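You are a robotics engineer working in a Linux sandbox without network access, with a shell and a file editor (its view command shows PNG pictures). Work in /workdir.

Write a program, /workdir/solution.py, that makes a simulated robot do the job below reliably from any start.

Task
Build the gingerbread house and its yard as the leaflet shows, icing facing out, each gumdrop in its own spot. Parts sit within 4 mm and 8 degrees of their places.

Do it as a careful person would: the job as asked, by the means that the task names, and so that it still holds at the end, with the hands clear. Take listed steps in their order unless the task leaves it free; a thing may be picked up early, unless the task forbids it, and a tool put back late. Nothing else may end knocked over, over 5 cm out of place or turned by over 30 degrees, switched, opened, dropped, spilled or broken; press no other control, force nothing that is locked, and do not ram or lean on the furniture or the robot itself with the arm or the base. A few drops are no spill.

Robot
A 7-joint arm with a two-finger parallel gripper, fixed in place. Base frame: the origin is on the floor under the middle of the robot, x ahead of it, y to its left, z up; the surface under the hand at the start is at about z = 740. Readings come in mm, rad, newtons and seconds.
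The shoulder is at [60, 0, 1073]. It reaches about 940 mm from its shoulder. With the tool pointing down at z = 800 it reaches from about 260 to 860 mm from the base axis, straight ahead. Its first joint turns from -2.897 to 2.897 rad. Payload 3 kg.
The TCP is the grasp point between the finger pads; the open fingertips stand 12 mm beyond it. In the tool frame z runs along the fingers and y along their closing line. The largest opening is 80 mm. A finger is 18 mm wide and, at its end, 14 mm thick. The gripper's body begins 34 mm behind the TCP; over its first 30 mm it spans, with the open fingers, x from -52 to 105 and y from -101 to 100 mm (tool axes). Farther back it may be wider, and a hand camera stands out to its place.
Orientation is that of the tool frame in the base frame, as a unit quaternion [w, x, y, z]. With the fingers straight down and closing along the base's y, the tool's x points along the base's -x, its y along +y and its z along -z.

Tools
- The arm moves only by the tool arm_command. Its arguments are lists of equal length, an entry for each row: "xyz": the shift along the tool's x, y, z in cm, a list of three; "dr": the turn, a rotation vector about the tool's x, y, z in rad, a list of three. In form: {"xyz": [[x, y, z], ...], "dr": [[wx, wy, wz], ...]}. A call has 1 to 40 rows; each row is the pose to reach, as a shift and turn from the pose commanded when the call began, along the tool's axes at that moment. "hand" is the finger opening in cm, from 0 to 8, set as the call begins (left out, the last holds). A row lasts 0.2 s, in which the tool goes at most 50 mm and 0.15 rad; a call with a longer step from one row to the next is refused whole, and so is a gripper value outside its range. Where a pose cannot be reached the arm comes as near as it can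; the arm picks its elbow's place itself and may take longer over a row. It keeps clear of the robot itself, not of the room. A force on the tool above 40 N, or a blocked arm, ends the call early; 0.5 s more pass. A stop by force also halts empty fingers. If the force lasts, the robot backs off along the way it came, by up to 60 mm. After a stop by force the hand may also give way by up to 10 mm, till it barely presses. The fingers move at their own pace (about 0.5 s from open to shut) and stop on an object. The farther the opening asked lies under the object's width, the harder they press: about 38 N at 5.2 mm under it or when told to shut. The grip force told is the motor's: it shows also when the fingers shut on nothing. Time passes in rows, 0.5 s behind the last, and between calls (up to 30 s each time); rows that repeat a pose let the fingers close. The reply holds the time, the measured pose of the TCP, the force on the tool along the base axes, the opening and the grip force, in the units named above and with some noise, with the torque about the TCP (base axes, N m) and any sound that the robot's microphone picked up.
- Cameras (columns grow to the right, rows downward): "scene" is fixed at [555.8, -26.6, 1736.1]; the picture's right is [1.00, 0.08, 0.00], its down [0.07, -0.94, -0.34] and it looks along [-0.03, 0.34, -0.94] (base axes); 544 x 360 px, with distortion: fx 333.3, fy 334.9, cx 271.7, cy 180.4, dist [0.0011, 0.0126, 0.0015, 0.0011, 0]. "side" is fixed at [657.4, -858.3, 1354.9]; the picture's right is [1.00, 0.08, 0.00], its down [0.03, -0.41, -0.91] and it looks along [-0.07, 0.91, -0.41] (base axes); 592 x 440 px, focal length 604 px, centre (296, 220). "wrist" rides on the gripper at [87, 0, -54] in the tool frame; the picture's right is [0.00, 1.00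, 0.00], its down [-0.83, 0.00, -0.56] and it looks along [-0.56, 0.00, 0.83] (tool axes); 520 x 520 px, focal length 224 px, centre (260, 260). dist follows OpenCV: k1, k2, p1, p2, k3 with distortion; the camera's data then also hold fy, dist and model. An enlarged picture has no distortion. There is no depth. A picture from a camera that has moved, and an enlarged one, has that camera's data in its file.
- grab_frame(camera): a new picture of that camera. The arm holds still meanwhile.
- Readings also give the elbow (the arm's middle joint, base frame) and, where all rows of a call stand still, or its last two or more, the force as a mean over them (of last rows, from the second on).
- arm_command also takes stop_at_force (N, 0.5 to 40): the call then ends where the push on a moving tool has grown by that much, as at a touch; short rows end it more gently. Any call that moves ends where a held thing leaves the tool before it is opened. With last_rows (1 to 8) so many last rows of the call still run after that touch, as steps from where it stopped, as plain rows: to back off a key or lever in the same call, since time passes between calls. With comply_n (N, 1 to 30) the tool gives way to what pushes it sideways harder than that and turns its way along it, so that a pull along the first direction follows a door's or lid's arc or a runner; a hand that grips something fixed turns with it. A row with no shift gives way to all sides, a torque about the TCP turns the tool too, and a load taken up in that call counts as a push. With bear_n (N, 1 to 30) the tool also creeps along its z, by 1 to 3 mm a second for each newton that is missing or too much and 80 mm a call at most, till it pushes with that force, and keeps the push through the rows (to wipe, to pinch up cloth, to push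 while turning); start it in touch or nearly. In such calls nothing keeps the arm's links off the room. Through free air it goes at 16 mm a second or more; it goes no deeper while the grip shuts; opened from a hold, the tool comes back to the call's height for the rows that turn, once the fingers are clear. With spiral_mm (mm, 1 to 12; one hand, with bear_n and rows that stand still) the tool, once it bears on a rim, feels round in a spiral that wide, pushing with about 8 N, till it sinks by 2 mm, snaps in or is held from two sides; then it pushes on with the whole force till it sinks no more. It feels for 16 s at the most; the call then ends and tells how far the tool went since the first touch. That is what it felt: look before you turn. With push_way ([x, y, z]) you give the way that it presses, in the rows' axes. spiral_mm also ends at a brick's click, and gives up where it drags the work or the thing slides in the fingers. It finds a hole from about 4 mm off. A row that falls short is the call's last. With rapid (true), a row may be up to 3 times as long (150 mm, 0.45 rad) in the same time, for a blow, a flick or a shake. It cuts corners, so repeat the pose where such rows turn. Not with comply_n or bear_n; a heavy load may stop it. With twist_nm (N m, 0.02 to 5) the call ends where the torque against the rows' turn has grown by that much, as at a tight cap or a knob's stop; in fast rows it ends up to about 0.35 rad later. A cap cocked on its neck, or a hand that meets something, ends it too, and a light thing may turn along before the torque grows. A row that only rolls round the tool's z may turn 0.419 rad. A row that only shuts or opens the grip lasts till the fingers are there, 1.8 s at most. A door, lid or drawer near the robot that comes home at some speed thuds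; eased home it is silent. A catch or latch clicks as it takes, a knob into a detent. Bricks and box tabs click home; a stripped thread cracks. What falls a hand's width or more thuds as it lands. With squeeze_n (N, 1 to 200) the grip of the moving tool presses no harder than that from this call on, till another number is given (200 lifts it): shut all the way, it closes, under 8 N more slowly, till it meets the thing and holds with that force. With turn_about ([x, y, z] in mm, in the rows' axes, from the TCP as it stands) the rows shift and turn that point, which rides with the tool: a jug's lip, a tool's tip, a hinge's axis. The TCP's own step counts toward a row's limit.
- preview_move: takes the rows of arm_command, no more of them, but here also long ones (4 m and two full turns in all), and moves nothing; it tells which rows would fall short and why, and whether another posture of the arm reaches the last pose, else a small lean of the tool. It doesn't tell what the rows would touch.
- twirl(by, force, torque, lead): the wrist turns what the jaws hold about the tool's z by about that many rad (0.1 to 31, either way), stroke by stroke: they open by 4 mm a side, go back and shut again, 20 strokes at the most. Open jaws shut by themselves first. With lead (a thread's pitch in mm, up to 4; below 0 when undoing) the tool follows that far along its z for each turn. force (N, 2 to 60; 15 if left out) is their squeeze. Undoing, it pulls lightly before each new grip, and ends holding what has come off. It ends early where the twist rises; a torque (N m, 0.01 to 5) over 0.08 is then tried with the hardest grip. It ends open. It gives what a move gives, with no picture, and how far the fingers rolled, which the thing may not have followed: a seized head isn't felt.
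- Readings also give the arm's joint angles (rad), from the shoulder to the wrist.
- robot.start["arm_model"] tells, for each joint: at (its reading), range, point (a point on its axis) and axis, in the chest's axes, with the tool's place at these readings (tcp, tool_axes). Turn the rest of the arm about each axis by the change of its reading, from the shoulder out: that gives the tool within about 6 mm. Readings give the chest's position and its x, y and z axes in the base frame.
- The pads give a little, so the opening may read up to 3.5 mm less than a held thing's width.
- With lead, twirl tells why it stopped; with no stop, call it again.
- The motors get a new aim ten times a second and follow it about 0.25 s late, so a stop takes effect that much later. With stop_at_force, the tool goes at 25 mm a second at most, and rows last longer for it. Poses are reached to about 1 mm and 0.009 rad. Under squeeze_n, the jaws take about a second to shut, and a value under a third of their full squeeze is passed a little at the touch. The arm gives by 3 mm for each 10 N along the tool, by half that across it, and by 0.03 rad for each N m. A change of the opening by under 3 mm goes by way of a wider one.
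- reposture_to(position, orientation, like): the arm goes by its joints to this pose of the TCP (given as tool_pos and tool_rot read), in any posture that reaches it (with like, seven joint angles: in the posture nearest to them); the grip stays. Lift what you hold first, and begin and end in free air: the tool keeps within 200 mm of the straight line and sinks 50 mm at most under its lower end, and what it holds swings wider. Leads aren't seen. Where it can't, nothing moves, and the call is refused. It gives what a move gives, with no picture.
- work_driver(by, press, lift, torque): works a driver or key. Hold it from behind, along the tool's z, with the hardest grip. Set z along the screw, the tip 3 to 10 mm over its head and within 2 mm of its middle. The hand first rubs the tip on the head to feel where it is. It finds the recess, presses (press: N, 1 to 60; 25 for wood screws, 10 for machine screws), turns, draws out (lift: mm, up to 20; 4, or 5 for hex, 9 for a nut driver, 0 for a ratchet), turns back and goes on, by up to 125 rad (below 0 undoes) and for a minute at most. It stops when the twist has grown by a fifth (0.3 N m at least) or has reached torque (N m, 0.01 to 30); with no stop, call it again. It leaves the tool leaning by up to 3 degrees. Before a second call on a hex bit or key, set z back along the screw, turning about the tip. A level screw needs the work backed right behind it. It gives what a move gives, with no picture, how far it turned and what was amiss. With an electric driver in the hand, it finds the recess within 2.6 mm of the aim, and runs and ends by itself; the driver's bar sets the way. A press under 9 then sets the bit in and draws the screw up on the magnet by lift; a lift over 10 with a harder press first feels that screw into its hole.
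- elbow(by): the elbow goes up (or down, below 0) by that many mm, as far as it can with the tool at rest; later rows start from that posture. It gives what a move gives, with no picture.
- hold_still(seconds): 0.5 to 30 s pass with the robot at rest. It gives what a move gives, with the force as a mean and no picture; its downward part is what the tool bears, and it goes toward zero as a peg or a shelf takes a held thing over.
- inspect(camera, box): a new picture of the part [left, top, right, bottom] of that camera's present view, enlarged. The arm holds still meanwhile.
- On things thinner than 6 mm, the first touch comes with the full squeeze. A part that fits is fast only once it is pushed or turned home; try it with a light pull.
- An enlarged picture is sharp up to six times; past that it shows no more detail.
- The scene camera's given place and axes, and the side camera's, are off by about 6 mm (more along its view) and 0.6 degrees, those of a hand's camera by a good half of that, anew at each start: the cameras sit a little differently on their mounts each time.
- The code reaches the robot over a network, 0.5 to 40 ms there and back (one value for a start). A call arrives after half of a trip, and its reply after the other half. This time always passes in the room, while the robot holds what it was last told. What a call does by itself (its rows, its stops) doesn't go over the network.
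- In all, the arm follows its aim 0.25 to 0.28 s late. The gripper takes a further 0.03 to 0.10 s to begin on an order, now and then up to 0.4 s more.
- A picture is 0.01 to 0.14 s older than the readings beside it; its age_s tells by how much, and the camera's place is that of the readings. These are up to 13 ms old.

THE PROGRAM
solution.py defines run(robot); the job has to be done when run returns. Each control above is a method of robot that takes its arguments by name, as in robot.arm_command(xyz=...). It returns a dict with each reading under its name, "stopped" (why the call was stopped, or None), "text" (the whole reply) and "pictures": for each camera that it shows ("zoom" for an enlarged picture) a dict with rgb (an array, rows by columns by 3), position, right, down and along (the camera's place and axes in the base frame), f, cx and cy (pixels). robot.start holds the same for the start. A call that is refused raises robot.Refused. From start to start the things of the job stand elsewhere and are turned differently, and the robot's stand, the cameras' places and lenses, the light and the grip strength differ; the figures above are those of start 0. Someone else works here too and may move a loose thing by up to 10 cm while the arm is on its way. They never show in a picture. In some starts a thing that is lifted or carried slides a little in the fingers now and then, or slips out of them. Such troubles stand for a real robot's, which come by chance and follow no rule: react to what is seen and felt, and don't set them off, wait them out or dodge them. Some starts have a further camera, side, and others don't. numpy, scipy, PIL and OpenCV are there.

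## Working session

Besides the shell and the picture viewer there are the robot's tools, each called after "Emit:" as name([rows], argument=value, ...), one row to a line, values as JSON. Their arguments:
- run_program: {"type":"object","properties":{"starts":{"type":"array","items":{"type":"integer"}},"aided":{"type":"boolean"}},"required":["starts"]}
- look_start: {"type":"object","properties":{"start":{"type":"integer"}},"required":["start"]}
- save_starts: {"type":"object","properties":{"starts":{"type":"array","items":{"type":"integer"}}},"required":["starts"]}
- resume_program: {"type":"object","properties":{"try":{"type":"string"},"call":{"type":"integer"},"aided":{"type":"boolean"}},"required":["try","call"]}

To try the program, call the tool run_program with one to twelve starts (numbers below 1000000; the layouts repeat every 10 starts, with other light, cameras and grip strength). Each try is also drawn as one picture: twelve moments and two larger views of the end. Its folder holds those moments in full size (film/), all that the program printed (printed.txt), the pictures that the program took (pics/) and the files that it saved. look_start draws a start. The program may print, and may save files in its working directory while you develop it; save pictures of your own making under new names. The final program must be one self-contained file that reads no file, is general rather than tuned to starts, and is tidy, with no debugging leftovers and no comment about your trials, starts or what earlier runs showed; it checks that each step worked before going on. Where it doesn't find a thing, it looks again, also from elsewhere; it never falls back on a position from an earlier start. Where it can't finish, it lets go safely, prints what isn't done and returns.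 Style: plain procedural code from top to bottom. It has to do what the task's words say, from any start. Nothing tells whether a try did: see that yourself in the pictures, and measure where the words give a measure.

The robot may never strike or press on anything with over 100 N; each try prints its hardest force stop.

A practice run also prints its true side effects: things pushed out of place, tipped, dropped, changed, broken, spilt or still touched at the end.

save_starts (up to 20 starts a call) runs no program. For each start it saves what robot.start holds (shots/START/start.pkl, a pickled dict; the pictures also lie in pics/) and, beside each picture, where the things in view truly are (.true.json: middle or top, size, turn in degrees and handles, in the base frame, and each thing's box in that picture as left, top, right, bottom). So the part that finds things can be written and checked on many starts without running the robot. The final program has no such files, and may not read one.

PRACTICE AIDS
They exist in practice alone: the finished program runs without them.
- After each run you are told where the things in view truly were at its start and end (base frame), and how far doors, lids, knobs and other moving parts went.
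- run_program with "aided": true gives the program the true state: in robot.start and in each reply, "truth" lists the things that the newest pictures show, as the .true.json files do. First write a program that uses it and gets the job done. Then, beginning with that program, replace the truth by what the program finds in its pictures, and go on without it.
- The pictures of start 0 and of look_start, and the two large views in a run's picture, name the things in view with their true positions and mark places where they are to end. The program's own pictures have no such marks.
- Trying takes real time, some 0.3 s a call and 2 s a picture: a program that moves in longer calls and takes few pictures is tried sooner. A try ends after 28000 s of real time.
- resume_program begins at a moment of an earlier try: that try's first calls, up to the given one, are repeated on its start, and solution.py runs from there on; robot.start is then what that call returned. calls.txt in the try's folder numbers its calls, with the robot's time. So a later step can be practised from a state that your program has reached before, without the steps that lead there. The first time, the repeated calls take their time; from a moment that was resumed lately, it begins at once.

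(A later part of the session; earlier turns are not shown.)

```bash
cd /workdir; mkdir -p v; python3 -c "
from PIL import Image
for c,(w,h) in dict(scene=(544,360),wrist=(520,520)).items():
    im=Image.new('RGB',(w*4,h*3))
    for i in range(12):
        a=Image.open(f'shots/{i}/pics/000_{c}.png'); print(a.size)
        im.paste(a,((i%4)*w,(i//4)*h))
    im.save(f'v/{c}.png')
"
```

```text
(544, 360)
(544, 360)
(544, 360)
(544, 360)
(544, 360)
(544, 360)
(544, 360)
(544, 360)
(544, 360)
(544, 360)
(544, 360)
(544, 360)
(520, 520)
(520, 520)
(520, 520)
(520, 520)
(520, 520)
(520, 520)
(520, 520)
(520, 520)
(520, 520)
(520, 520)
(520, 520)
(520, 520)
```

View /workdir/v/scene.png

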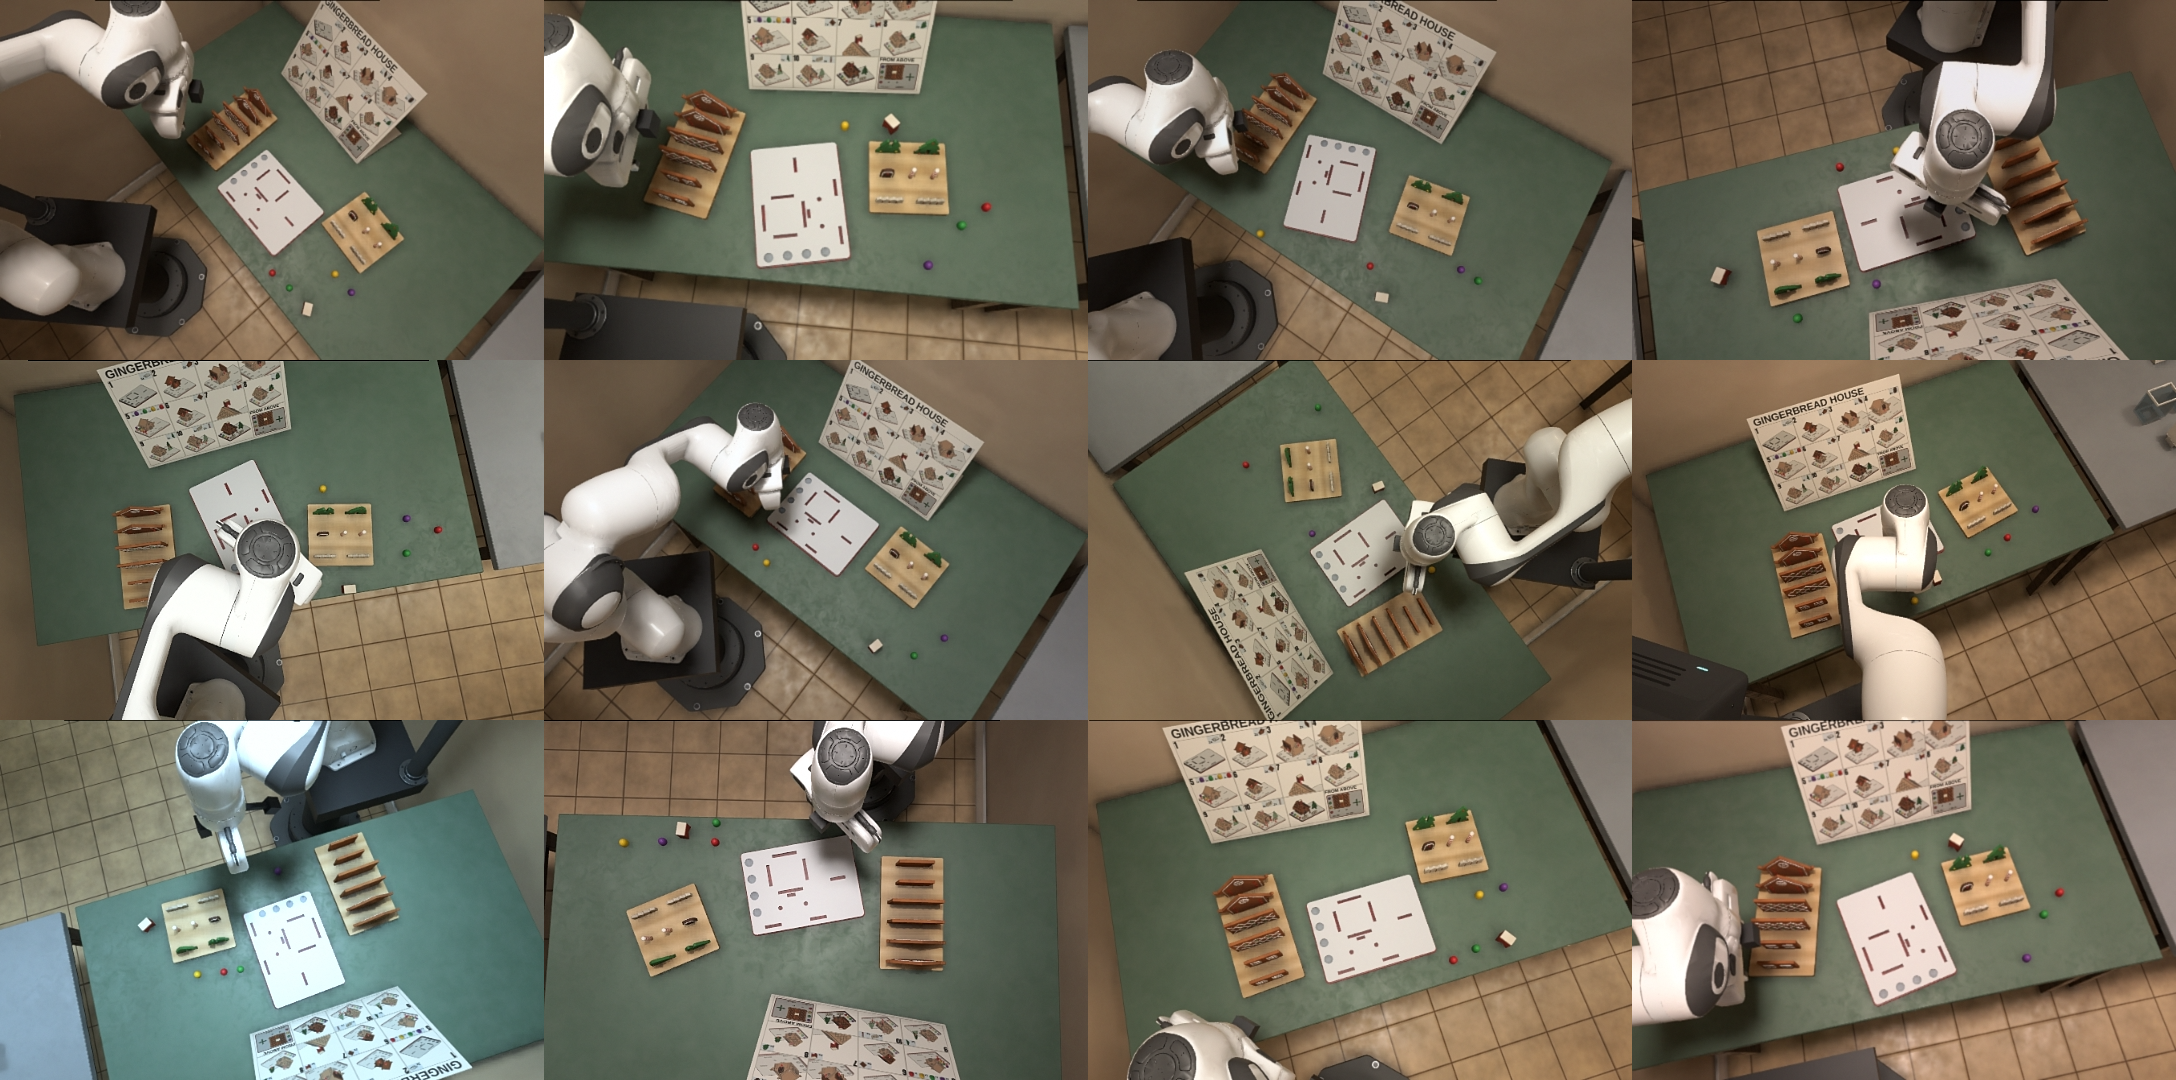

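View /workdir/v/wrist.png

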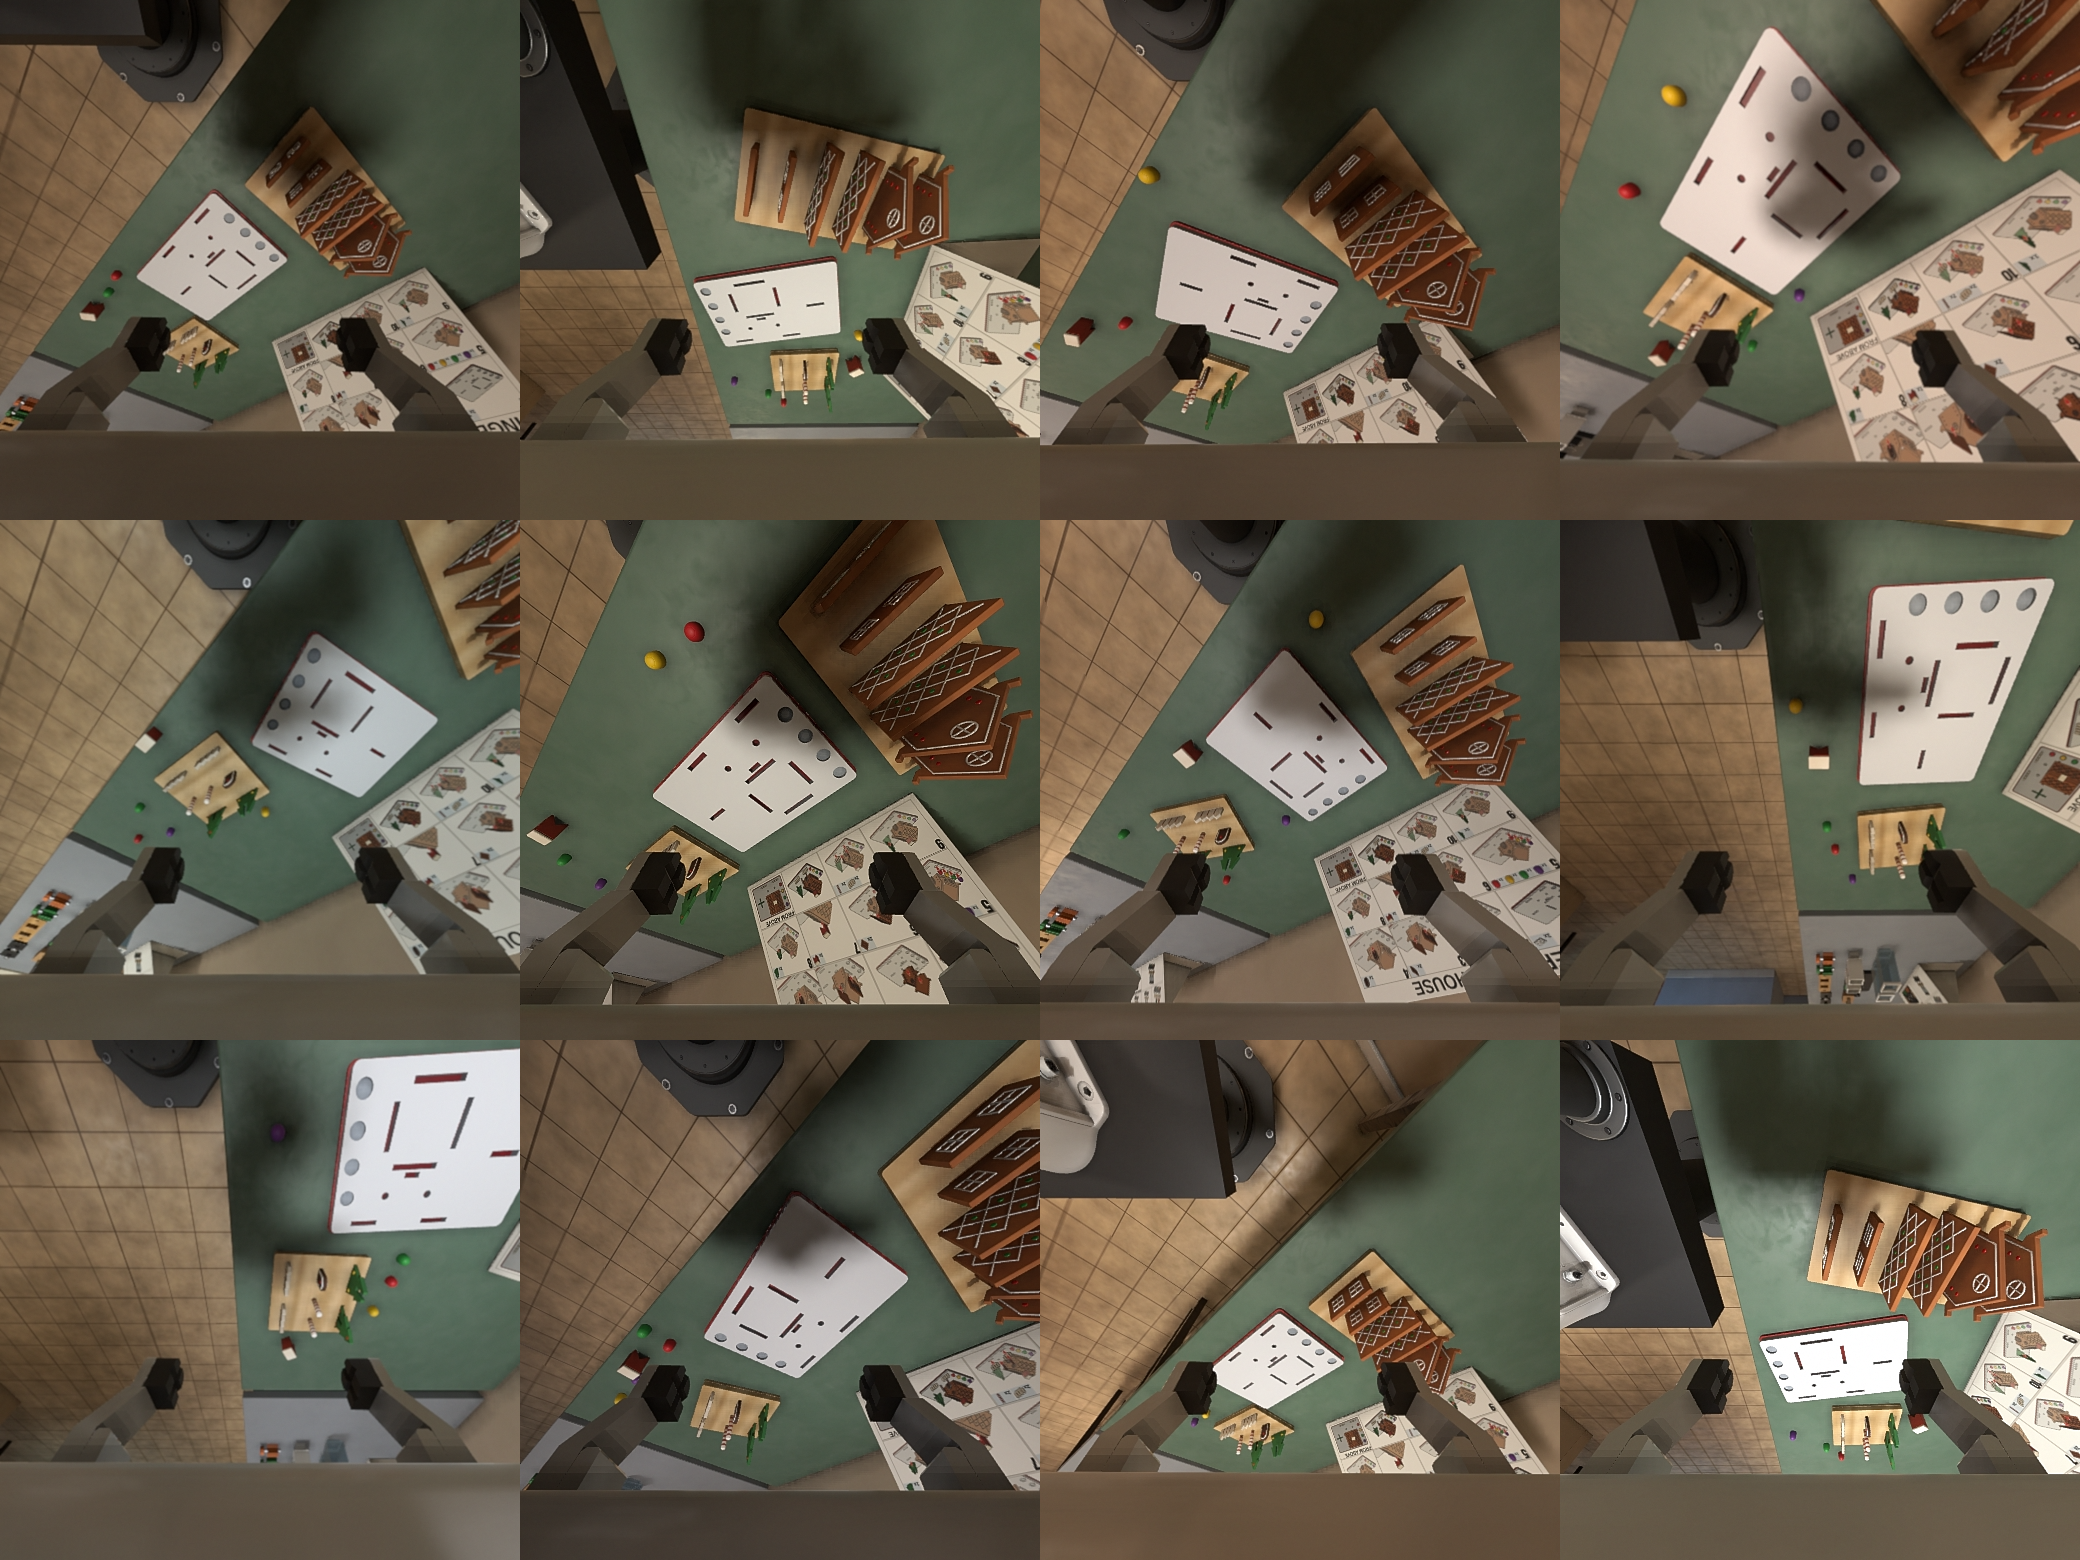

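```bash
cd /workdir; cat > solution.py <<'E'
def run(robot):
    for box in [[295,80,455,240],[310,95,385,170],[370,105,445,180],[295,140,370,215],[355,160,430,235],[170,150,290,250],[355,225,485,325],[255,300,355,375],[220,155,290,225],[395,228,470,298]]:
        r=robot.inspect(camera='side',box=box)
        print({k:(v if k!='rgb' else v.shape) for k,v in r['pictures']['zoom'].items()})
    print(r['text'])
E
```

```text
(no output)
```

Emit:
run_program(starts=[0])

```text
start 0: the program ran to its end; ended at 0 s after 10 calls; force stops 0; side effects: none; picture: runs/002_start0/film.png
truly, at the start (base frame, mm): snow board middle [526.0, 258.0, 748.0], turned -45.0 degrees; side wall cookie middle [306.0, 403.0, 778.0], turned -42.0 degrees; gable cookie middle [429.0, 540.0, 803.0], turned -42.0 degrees; roof cookie middle [367.0, 471.0, 786.0], turned -42.0 degrees; fence cookie middle [731.0, 181.0, 766.0], turned -50.0 degrees; peppermint stick middle [809.0, 181.0, 776.0], turned -50.0 degrees; side wall cookie middle [337.0, 437.0, 778.0], turned -42.0 degrees; gable cookie middle [460.0, 574.0, 803.0], turned -42.0 degrees; roof cookie middle [398.0, 506.0, 786.0], turned -42.0 degrees; fence cookie middle [788.0, 112.0, 766.0], turned -50.0 degrees; peppermint stick middle [841.0, 143.0, 776.0], turned -50.0 degrees; door cookie middle [774.0, 224.0, 773.0], turned -50.0 degrees; forked tree cookie middle [823.0, 258.0, 783.0], turned -50.0 degrees; pointed tree cookie middle [881.0, 189.0, 790.0], turned -50.0 degrees; candy chimney middle [651.0, -42.0, 760.0], turned 79.0 degrees; red gumdrop middle [550.0, 46.0, 751.0], turned 13.0 degrees
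truly, at the end (base frame, mm): snow board middle [526.0, 258.0, 748.0], turned -45.0 degrees; side wall cookie middle [306.0, 403.0, 778.0], turned -42.0 degrees; gable cookie middle [429.0, 540.0, 803.0], turned -42.0 degrees; roof cookie middle [367.0, 471.0, 786.0], turned -42.0 degrees; fence cookie middle [731.0, 181.0, 766.0], turned -50.0 degrees; peppermint stick middle [809.0, 181.0, 776.0], turned -50.0 degrees; side wall cookie middle [337.0, 437.0, 778.0], turned -42.0 degrees; gable cookie middle [460.0, 574.0, 803.0], turned -42.0 degrees; roof cookie middle [398.0, 506.0, 786.0], turned -42.0 degrees; fence cookie middle [788.0, 112.0, 766.0], turned -50.0 degrees; peppermint stick middle [841.0, 143.0, 776.0], turned -50.0 degrees; door cookie middle [774.0, 224.0, 773.0], turned -50.0 degrees; forked tree cookie middle [823.0, 258.0, 783.0], turned -50.0 degrees; pointed tree cookie middle [881.0, 189.0, 790.0], turned -50.0 degrees; candy chimney middle [651.0, -42.0, 760.0], turned 79.0 degrees; red gumdrop middle [550.0, 46.0, 751.0], turned 13.0 degrees
, 'down': array([ 0.0317, -0.4088, -0.9121]), 'along': array([-0.0704,  0.9093, -0.4101]), 'f': 1662.2, 'cx': 78.8, 'cy': 385.0, 'age_s': 0.053, 'rgb': (440, 592, 3)}
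{'position': array([ 657.4, -858.3, 1354.9]), 'right': array([0.997 , 0.0772, 0.    ]), 'down': array([ 0.0317, -0.4088, -0.9121]), 'along': array([-0.0704,  0.9093, -0.4101]), 'f': 3546.1, 'cx': -6.1, 'cy': 733.3, 'age_s': 0.073, 'rgb': (440, 592, 3)}
{'position': array([ 657.4, -858.3, 1354.9]), 'right': array([0.997 , 0.0772, 0.    ]), 'down': array([ 0.0317, -0.4088, -0.9121]), 'along': array([-0.0704,  0.9093, -0.4101]), 'f': 3546.1, 'cx': -358.1, 'cy': 674.7, 'age_s': 0.083, 'rgb': (440, 592, 3)}
{'position': array([ 657.4, -858.3, 1354.9]), 'right': array([0.997 , 0.0772, 0.    ]), 'down': array([ 0.0317, -0.4088, -0.9121]), 'along': array([-0.0704,  0.9093, -0.4101]), 'f': 3546.1, 'cx': 81.9, 'cy': 469.3, 'age_s': 0.103, 'rgb': (440, 592, 3)}
{'position': array([ 657.4, -858.3, 1354.9]), 'right': array([0.997 , 0.0772, 0.    ]), 'down': array([ 0.0317, -0.4088, -0.9121]), 'along': array([-0.0704,  0.9093, -0.4101]), 'f': 3546.1, 'cx': -270.1, 'cy': 352.0, 'age_s': 0.056, 'rgb': (440, 592, 3)}
{'position': array([ 657.4, -858.3, 1354.9]), 'right': array([0.997 , 0.0772, 0.    ]), 'down': array([ 0.0317, -0.4088, -0.9121]), 'along': array([-0.0704,  0.9093, -0.4101]), 'f': 2659.6, 'cx': 586.4, 'cy': 308.0, 'age_s': 0.066, 'rgb': (440, 592, 3)}
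{'position': array([ 657.4, -858.3, 1354.9]), 'right': array([0.997 , 0.0772, 0.    ]), 'down': array([ 0.0317, -0.4088, -0.9121]), 'along': array([-0.0704,  0.9093, -0.4101]), 'f': 2659.6, 'cx': -249.6, 'cy': -22.0, 'age_s': 0.086, 'rgb': (440, 592, 3)}
{'position': array([ 657.4, -858.3, 1354.9]), 'right': array([0.997 , 0.0772, 0.    ]), 'down': array([ 0.0317, -0.4088, -0.9121]), 'along': array([-0.0704,  0.9093, -0.4101]), 'f': 3546.1, 'cx': 243.2, 'cy': -469.3, 'age_s': 0.106, 'rgb': (440, 592, 3)}
{'position': array([ 657.4, -858.3, 1354.9]), 'right': array([0.997 , 0.0772, 0.    ]), 'down': array([ 0.0317, -0.4088, -0.9121]), 'along': array([-0.0704,  0.9093, -0.4101]), 'f': 3799.4, 'cx': 553.7, 'cy': 408.6, 'age_s': 0.05, 'rgb': (440, 592, 3)}
{'position': array([ 657.4, -858.3, 1354.9]), 'right': array([0.997 , 0.0772, 0.    ]), 'down': array([ 0.0317, -0.4088, -0.9121]), 'along': array([-0.0704,  0.9093, -0.4101]), 'f': 3799.4, 'cx': -562.0, 'cy': -50.3, 'age_s': 0.07, 'rgb': (440, 592, 3)}
6.29 times; it has an f, cx and cy of its own
```

```bash
cd /workdir; ls -R runs/002_start0 | head -60; cat > mont.py <<'E'
import sys
from PIL import Image
def mont(files,out,cols=2,scale=1.0):
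    ims=[Image.open(f).convert('RGB') for f in files]
    w=max(i.size[0] for i in ims);h=max(i.size[1] for i in ims)
    rows=(len(ims)+cols-1)//cols
    M=Image.new('RGB',(w*cols,h*rows))
    for k,i in enumerate(ims): M.paste(i,((k%cols)*w,(k//cols)*h))
    if scale!=1: M=M.resize((int(M.size[0]*scale),int(M.size[1]*scale)),Image.LANCZOS)
    M.save(out)
if __name__=='__main__':
    mont(sys.argv[3:],'v/m.png',int(sys.argv[1]),float(sys.argv[2]))
E
python3 mont.py 3 1 $(ls runs/002_start0/pics/*zoom*.png | sed -n '2,10p')
```

```text
runs/002_start0:
calls.txt
film
film.png
pics
printed.txt
solution.py

runs/002_start0/film:
00_0s.png
01_0s.png
02_0s.png
03_0s.png
04_0s.png
05_0s.png
06_0s.png
07_0s.png
08_0s.png
09_0s.png
10_0s.png
11_0s.png

runs/002_start0/pics:
000_scene.json
000_scene.png
000_side.json
000_side.png
000_wrist.json
000_wrist.png
001_zoom.json
001_zoom.png
002_zoom.json
002_zoom.png
003_zoom.json
003_zoom.png
004_zoom.json
004_zoom.png
005_zoom.json
005_zoom.png
006_zoom.json
006_zoom.png
007_zoom.json
007_zoom.png
008_zoom.json
008_zoom.png
009_zoom.json
009_zoom.png
010_zoom.json
010_zoom.png
```

View /workdir/v/m.png

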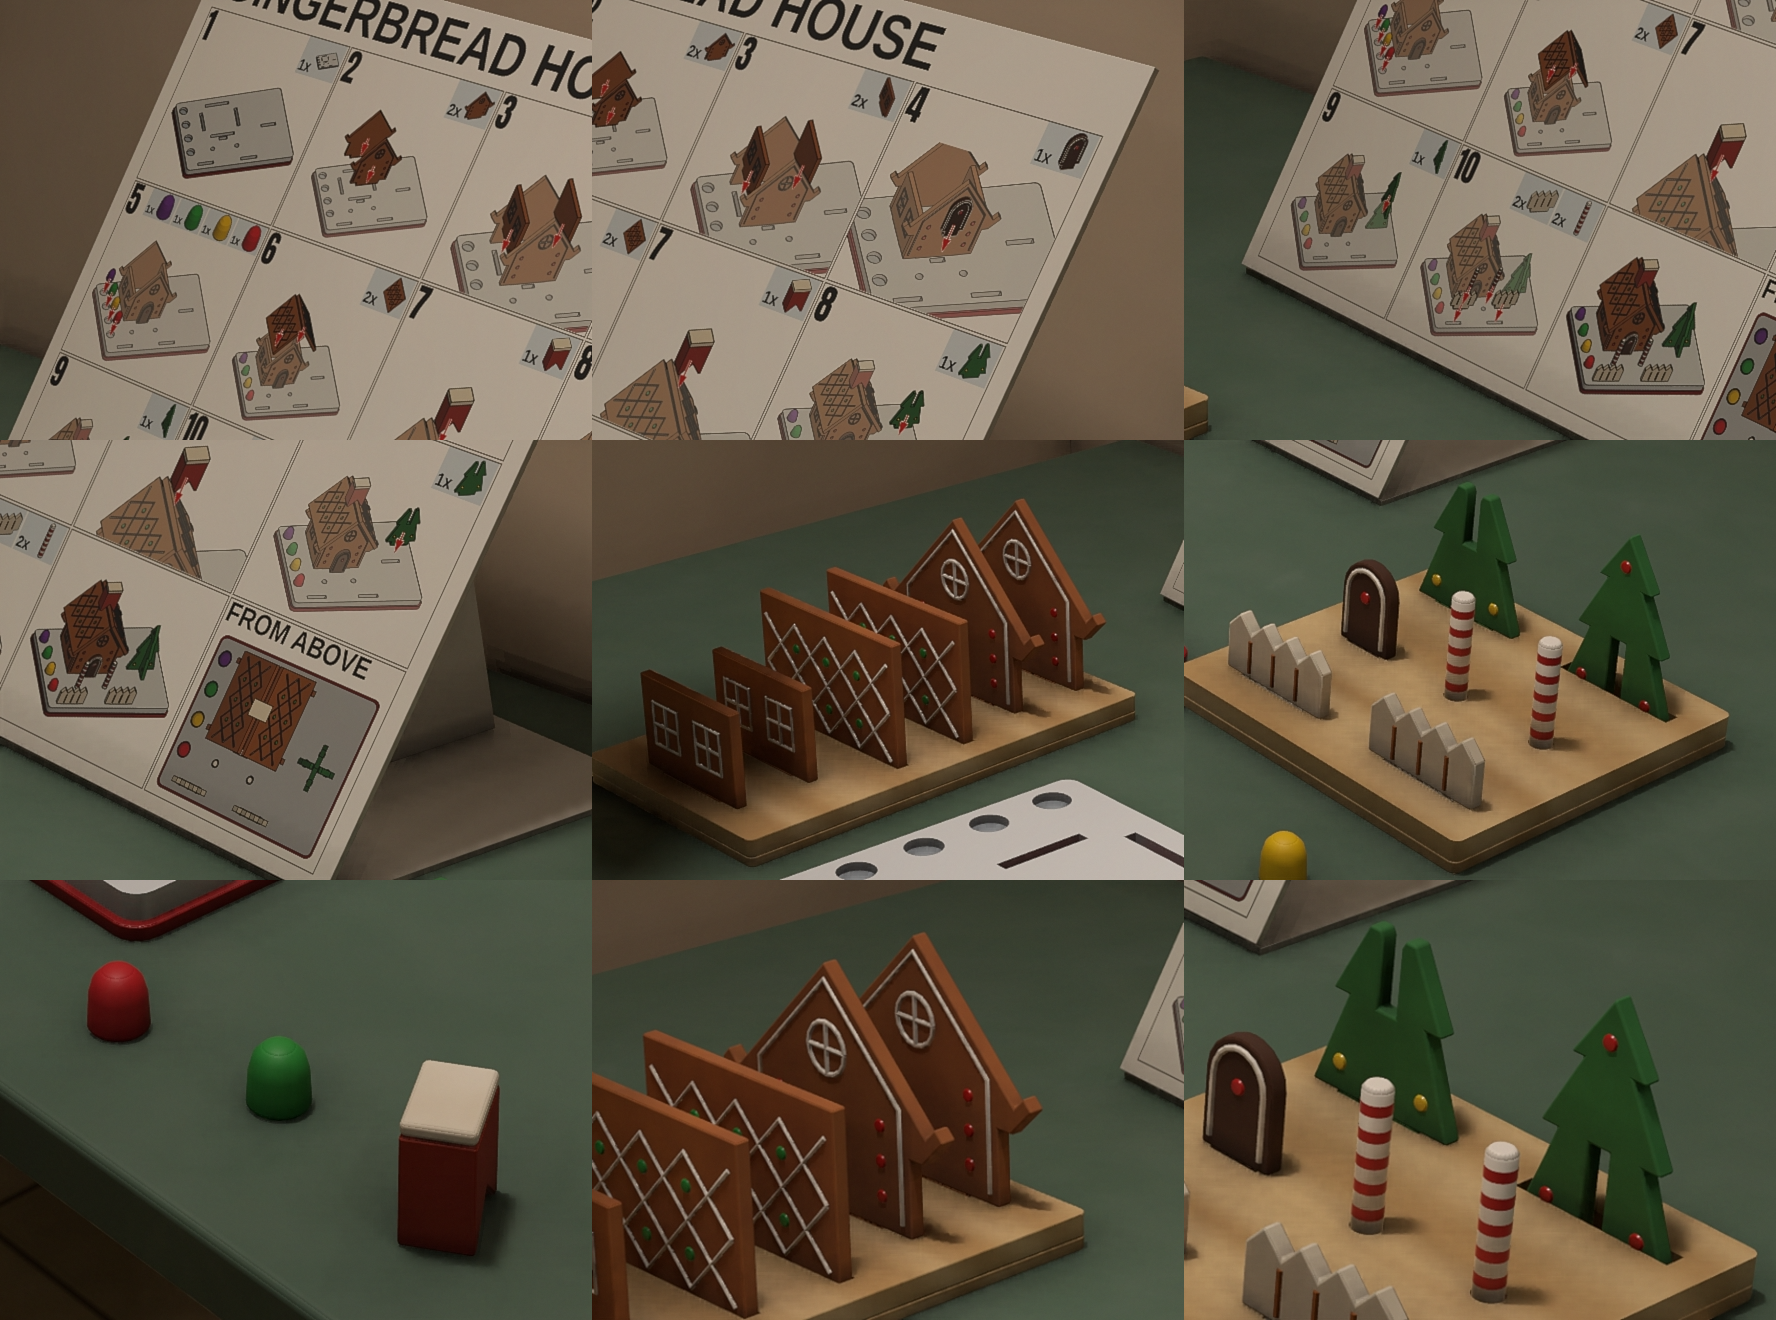

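```bash
cd /workdir; mkdir -p dev; cat > dev/base0.py <<'E'
import numpy as np, cv2, pickle
from scipy.spatial.transform import Rotation as Rot
LOG=[]
S={}
def unit(v):
    v=np.asarray(v,float); return v/np.linalg.norm(v)
def pose_of(r):
    T=np.eye(4); q=r['tool_rot']; T[:3,:3]=Rot.from_quat([q[1],q[2],q[3],q[0]]).as_matrix(); T[:3,3]=r['tool_pos']; return T
def mk(R,p):
    T=np.eye(4);T[:3,:3]=R;T[:3,3]=p;return T
def down(yaw,tilt=0):
    # tool x points along yaw(deg); tilt about tool y
    a=np.radians(yaw); x=np.array([np.cos(a),np.sin(a),0]); z=np.array([0,0,-1.]); R=np.c_[x,np.cross(z,x),z]
    return R@Rot.from_rotvec([0,np.radians(tilt),0]).as_matrix()
def go(robot,T,n=1,step=40,**kw):
    for _ in range(n):
        D=np.linalg.inv(pose_of(S['r']))@T
        w=Rot.from_matrix(D[:3,:3]).as_rotvec(); d=D[:3,3]
        k=int(max(np.linalg.norm(d)/step,np.linalg.norm(w)/0.13))+1
        s=[(i+1)/k for i in range(k)]+[1]
        S['r']=robot.arm_command(xyz=[(d*a/10).tolist() for a in s],dr=[(w*a).tolist() for a in s],**kw)
        E=np.linalg.inv(T)@pose_of(S['r'])
        print('go',T[:3,3].round(),'err',E[:3,3].round(2),Rot.from_matrix(E[:3,:3]).as_rotvec().round(4),S['r']['stopped'],S['r']['joint angles'])
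        LOG.append(('move',{k:v for k,v in S['r'].items() if k!='pictures'}))
def shot(robot,name,cam='wrist',box=None):
    r=robot.grab_frame(camera=cam) if box is None else robot.inspect(camera=cam,box=[float(b) for b in box])
    LOG.append((name,r)); return r
def proj(c,P):
    d=np.asarray(P,float)-c['position']; z=d@c['along']
    return np.stack([c['cx']+c['f']*(d@c['right'])/z,c['cy']+c['f']*(d@c['down'])/z],-1)
def save():
    pickle.dump(LOG,open('log.pkl','wb'))
CAMP=np.array([87,0,-54.]);CAMA=unit([-0.56,0,0.83])
def campose(R,target,dist):
    return mk(R,np.array(target)-R@CAMA*dist-R@CAMP)
E
cat dev/base0.py > solution.py; cat >> solution.py <<'E'
def run(robot):
    S['r']=robot.start
    side=robot.start['pictures']['side']
    p=np.array([560,-120,1000.])
    v=unit(p+[0,0,60]-side['position'])
    rt=unit(np.cross(v,[0,0,1])); dn=np.cross(v,rt)
    def zoom(name,c,h):
        u=proj(side,c); shot(robot,name,'side',[u[0]-h*1.345,u[1]-h,u[0]+h*1.345,u[1]+h])
    go(robot,mk(down(180),[450,100,1080]))
    print(S['r']['text'], S['r'].keys())
    for nm,x,hand in [('a',-rt,8),('b',-v,8),('c',-v,0.7),('d',v,2.4)]:
        if nm=='d': go(robot,mk(np.c_[-rt,np.cross(dn,-rt),dn],p))
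        T=mk(np.c_[x,np.cross(dn,x),dn],p)
        go(robot,T,3,hand=hand)
        zoom('hand'+nm,p-dn*85,85)
        zoom('fing'+nm,p-dn*25,40)
    go(robot,mk(down(180),[450,100,1080]),hand=8)
    for yaw in [180,120,60,240,300]:
        if yaw==240: go(robot,campose(down(160,25),[526,258,756],260))
        go(robot,campose(down(yaw,25),[526,258,756],260),2)
        shot(robot,'board%d'%yaw,box=[100,100,420,420])
    shot(robot,'full')
    save()
E
```

```text
(no output)
```

Emit:
run_program(starts=[0], aided=true)

```text
start 0: the program ran to its end; ended at 48 s after 40 calls; force stops 0; side effects: none; picture: runs/003_start0/film.png
truly, at the start (base frame, mm): snow board middle [526.0, 258.0, 748.0], turned -45.0 degrees; side wall cookie middle [306.0, 403.0, 778.0], turned -42.0 degrees; gable cookie middle [429.0, 540.0, 803.0], turned -42.0 degrees; roof cookie middle [367.0, 471.0, 786.0], turned -42.0 degrees; fence cookie middle [731.0, 181.0, 766.0], turned -50.0 degrees; peppermint stick middle [809.0, 181.0, 776.0], turned -50.0 degrees; side wall cookie middle [337.0, 437.0, 778.0], turned -42.0 degrees; gable cookie middle [460.0, 574.0, 803.0], turned -42.0 degrees; roof cookie middle [398.0, 506.0, 786.0], turned -42.0 degrees; fence cookie middle [788.0, 112.0, 766.0], turned -50.0 degrees; peppermint stick middle [841.0, 143.0, 776.0], turned -50.0 degrees; door cookie middle [774.0, 224.0, 773.0], turned -50.0 degrees; forked tree cookie middle [823.0, 258.0, 783.0], turned -50.0 degrees; pointed tree cookie middle [881.0, 189.0, 790.0], turned -50.0 degrees; candy chimney middle [651.0, -42.0, 760.0], turned 79.0 degrees; red gumdrop middle [550.0, 46.0, 751.0], turned 13.0 degrees
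truly, at the end (base frame, mm): snow board middle [526.0, 258.0, 748.0], turned -45.0 degrees; side wall cookie middle [306.0, 403.0, 778.0], turned -42.0 degrees; gable cookie middle [429.0, 540.0, 803.0], turned -42.0 degrees; roof cookie middle [367.0, 471.0, 786.0], turned -42.0 degrees; fence cookie middle [731.0, 181.0, 766.0], turned -50.0 degrees; peppermint stick middle [809.0, 181.0, 776.0], turned -50.0 degrees; side wall cookie middle [337.0, 437.0, 778.0], turned -42.0 degrees; gable cookie middle [460.0, 574.0, 803.0], turned -42.0 degrees; roof cookie middle [398.0, 506.0, 786.0], turned -42.0 degrees; fence cookie middle [788.0, 112.0, 766.0], turned -50.0 degrees; peppermint stick middle [841.0, 143.0, 776.0], turned -50.0 degrees; door cookie middle [774.0, 224.0, 773.0], turned -50.0 degrees; forked tree cookie middle [823.0, 258.0, 783.0], turned -50.0 degrees; pointed tree cookie middle [881.0, 189.0, 790.0], turned -50.0 degrees; candy chimney middle [651.0, -42.0, 760.0], turned 79.0 degrees; red gumdrop middle [550.0, 46.0, 751.0], turned 13.0 degrees
18 -0.54  0.83] [-0.0045  0.0049 -0.0038] None [0.737, -0.058, -0.881, 2.34, -0.581, 0.822, -1.452]
go [ 560. -120. 1000.] err [-0.39  0.23 -0.48] [ 0.0001 -0.0023 -0.0027] None [0.737, -0.066, -0.881, 2.344, -0.578, 0.82, -1.456]
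go [ 560. -120. 1000.] err [-0.18  0.06 -0.39] [ 0.0018 -0.0021  0.0034] None [0.735, -0.066, -0.881, 2.346, -0.579, 0.817, -1.447]
go [ 560. -120. 1000.] err [ 0.62 -0.03 -0.18] [-0.0001  0.0081  0.0028] None [0.733, -0.065, -0.88, 2.346, -0.592, 0.817, -1.44]
go [ 560. -120. 1000.] err [-0.2   0.12  0.38] [-0.0041 -0.0008  0.0051] None [0.628, -0.056, -0.777, 2.346, -0.564, 0.812, 0.112]
go [ 560. -120. 1000.] err [ 0.23 -0.37 -0.09] [ 0.0013 -0.002  -0.0045] None [0.536, -0.054, -0.682, 2.347, -0.564, 0.812, 1.676]
go [ 560. -120. 1000.] err [ 0.12  0.52 -0.05] [ 0.0007 -0.002  -0.0073] None [0.536, -0.051, -0.682, 2.344, -0.562, 0.812, 1.672]
go [ 560. -120. 1000.] err [0.13 0.01 0.06] [-0.003   0.0061  0.0065] None [0.534, -0.054, -0.684, 2.349, -0.555, 0.805, 1.677]
go [ 450.  100. 1080.] err [-0.1 -1.   0.3] [ 0.004  0.002 -0.004] None [0.97, -0.569, -0.651, 2.491, -0.368, 1.152, 0.555]
go [541. 258. 927.] err [ 0.1  -0.5  -2.06] [-0.0033 -0.0007  0.0054] None [1.037, 0.485, -0.681, 1.861, 0.459, 1.354, 0.154]
go [541. 258. 927.] err [0.09 0.6  0.8 ] [ 0.0009 -0.0007 -0.0039] None [1.038, 0.489, -0.677, 1.864, 0.457, 1.349, 0.148]
go [534. 245. 927.] err [-0.27  0.34  0.85] [0.0028 0.006  0.0054] None [1.164, 0.312, -0.829, 2.175, 0.806, 1.019, 0.869]
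go [534. 245. 927.] err [-0.02  0.51  0.08] [-0.0035  0.0012 -0.0005] None [1.168, 0.307, -0.831, 2.182, 0.806, 1.007, 0.867]
go [518. 245. 927.] err [-0.6 -0.7 -0.3] [-0.0012 -0.0003 -0.0069] None [1.374, 0.112, -0.84, 2.478, 0.988, 0.342, 1.738]
go [518. 245. 927.] err [0.31 0.36 0.02] [-0.0058  0.0005  0.0013] None [1.374, 0.115, -0.84, 2.477, 0.99, 0.34, 1.745]
go [540. 253. 927.] err [0.31 0.35 0.13] [0.0044 0.0094 0.0024] None [1.051, 0.452, -0.723, 1.934, 0.585, 1.3, 0.387]
go [534. 271. 927.] err [-0.37 -0.21 -0.41] [ 0.0039 -0.0037 -0.0001] None [1.131, 0.457, -0.604, 1.892, 0.042, 1.248, -0.543]
go [534. 271. 927.] err [-0.13 -0.15  0.25] [ 0.0035 -0.0035  0.0016] None [1.131, 0.457, -0.604, 1.894, 0.042, 1.246, -0.541]
go [518. 271. 927.] err [-0.12  0.02  0.15] [-0.0016 -0.0018 -0.0057] None [1.199, 0.234, -0.572, 2.229, -0.426, 0.815, -1.152]
go [518. 271. 927.] err [0.03 0.2  0.11] [0.0003 0.0027 0.0077] None [1.203, 0.234, -0.574, 2.232, -0.433, 0.813, -1.134]
```

```bash
cd /workdir; ls runs/003_start0 runs/003_start0/pics | tr '\n' ' '; head -22 runs/003_start0/printed.txt; head -5 runs/003_start0/calls.txt | cut -c1-300; python3 mont.py 3 1 $(ls runs/003_start0/pics/*zoom*.png | sed -n '1,9p')
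```

```text
runs/003_start0: calls.txt film film.png log.pkl pics printed.txt solution.py  runs/003_start0/pics: 000_scene.json 000_scene.png 000_side.json 000_side.png 000_wrist.json 000_wrist.png 006_zoom.json 006_zoom.png 007_zoom.json 007_zoom.png 012_zoom.json 012_zoom.png 013_zoom.json 013_zoom.png 017_zoom.json 017_zoom.png 018_zoom.json 018_zoom.png 025_zoom.json 025_zoom.png 026_zoom.json 026_zoom.png 031_zoom.json 031_zoom.png 035_zoom.json 035_zoom.png 038_zoom.json 038_zoom.png 043_zoom.json 043_zoom.png 047_zoom.json 047_zoom.png 048_wrist.json 048_wrist.png go [ 450.  100. 1080.] err [ 0.3 -0.5 -1. ] [ 0.  0. -0.] None [0.88, -0.543, -0.572, 2.496, -0.312, 1.134, 0.511]
time_s: 2.4
tool_pos: [449.7, 99.5, 1081.0]
tool_rot: [0.0, 0.0, 1.0, 0.0]
ft_force: [-0.2, -0.8, -0.2]
ft_torque: [0.01, 0.02, -0.01]
width: 80.1
grip_force: 0.1
joint angles: [0.88, -0.543, -0.572, 2.496, -0.312, 1.134, 0.511]
elbow: [27.1, -108.3, 1379.1]
joints allow a turn about the tool's z of: [1.745, -4.712]
chest position: [-0.0, 0.1, 1073.1]
chest axes: [[1.0, -0.0001, 0.0], [0.0001, 1.0, 0.0], [0.0, 0.0, 1.0]] dict_keys(['stopped', 'text', 'time_s', 'tool_pos', 'tool_rot', 'ft_force', 'ft_torque', 'width', 'grip_force', 'joint angles', 'elbow', "joints allow a turn about the tool's z of", 'chest position', 'chest axes', 'truth', 'pictures'])
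go [ 560. -120. 1000.] err [-0.64 -0.53 -0.01] [0.     0.0007 0.0006] None [0.724, -0.061, -0.873, 2.342, -0.576, 0.817, 0.117]
go [ 560. -120. 1000.] err [-0.48  0.8   0.54] [0.     0.0007 0.0006] None [0.724, -0.059, -0.871, 2.346, -0.578, 0.813, 0.12]
go [ 560. -120. 1000.] err [-0.48  0.8   0.54] [0.     0.0007 0.0006] None [0.724, -0.059, -0.871, 2.346, -0.578, 0.813, 0.12]
go [ 560. -120. 1000.] err [ 0.66  0.88 -0.06] [ 0.0027 -0.0019 -0.0009] None [0.735, -0.07, -0.885, 2.349, -0.583, 0.815, -1.454]
go [ 560. -120. 1000.] err [-0.44  0.63 -0.5 ] [ 0.0024 -0.0021  0.0006] None [0.737, -0.072, -0.883, 2.349, -0.585, 0.817, -1.449]
go [ 560. -120. 1000.] err [ 0.18 -0.54  0.83] [-0.0045  0.0049 -0.0038] None [0.737, -0.058, -0.881, 2.34, -0.581, 0.822, -1.452]
go [ 560. -120. 1000.] err [-0.39  0.23 -0.48] [ 0.0001 -0.0023 -0.0027] None [0.737, -0.066, -0.881, 2.344, -0.578, 0.82, -1.456]
go [ 560. -120. 1000.] err [-0.18  0.06 -0.39] [ 0.0018 -0.0021  0.0034] None [0.735, -0.066, -0.881, 2.346, -0.579, 0.817, -1.447]
go [ 560. -120. 1000.] err [ 0.62 -0.03 -0.18] [-0.0001  0.0081  0.0028] None [0.733, -0.065, -0.88, 2.346, -0.592, 0.817, -1.44]
1 2.4 s arm_command
2 4.5 s arm_command
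3 5.4 s arm_command
4 6.3 s arm_command
5 6.3 s inspect
```

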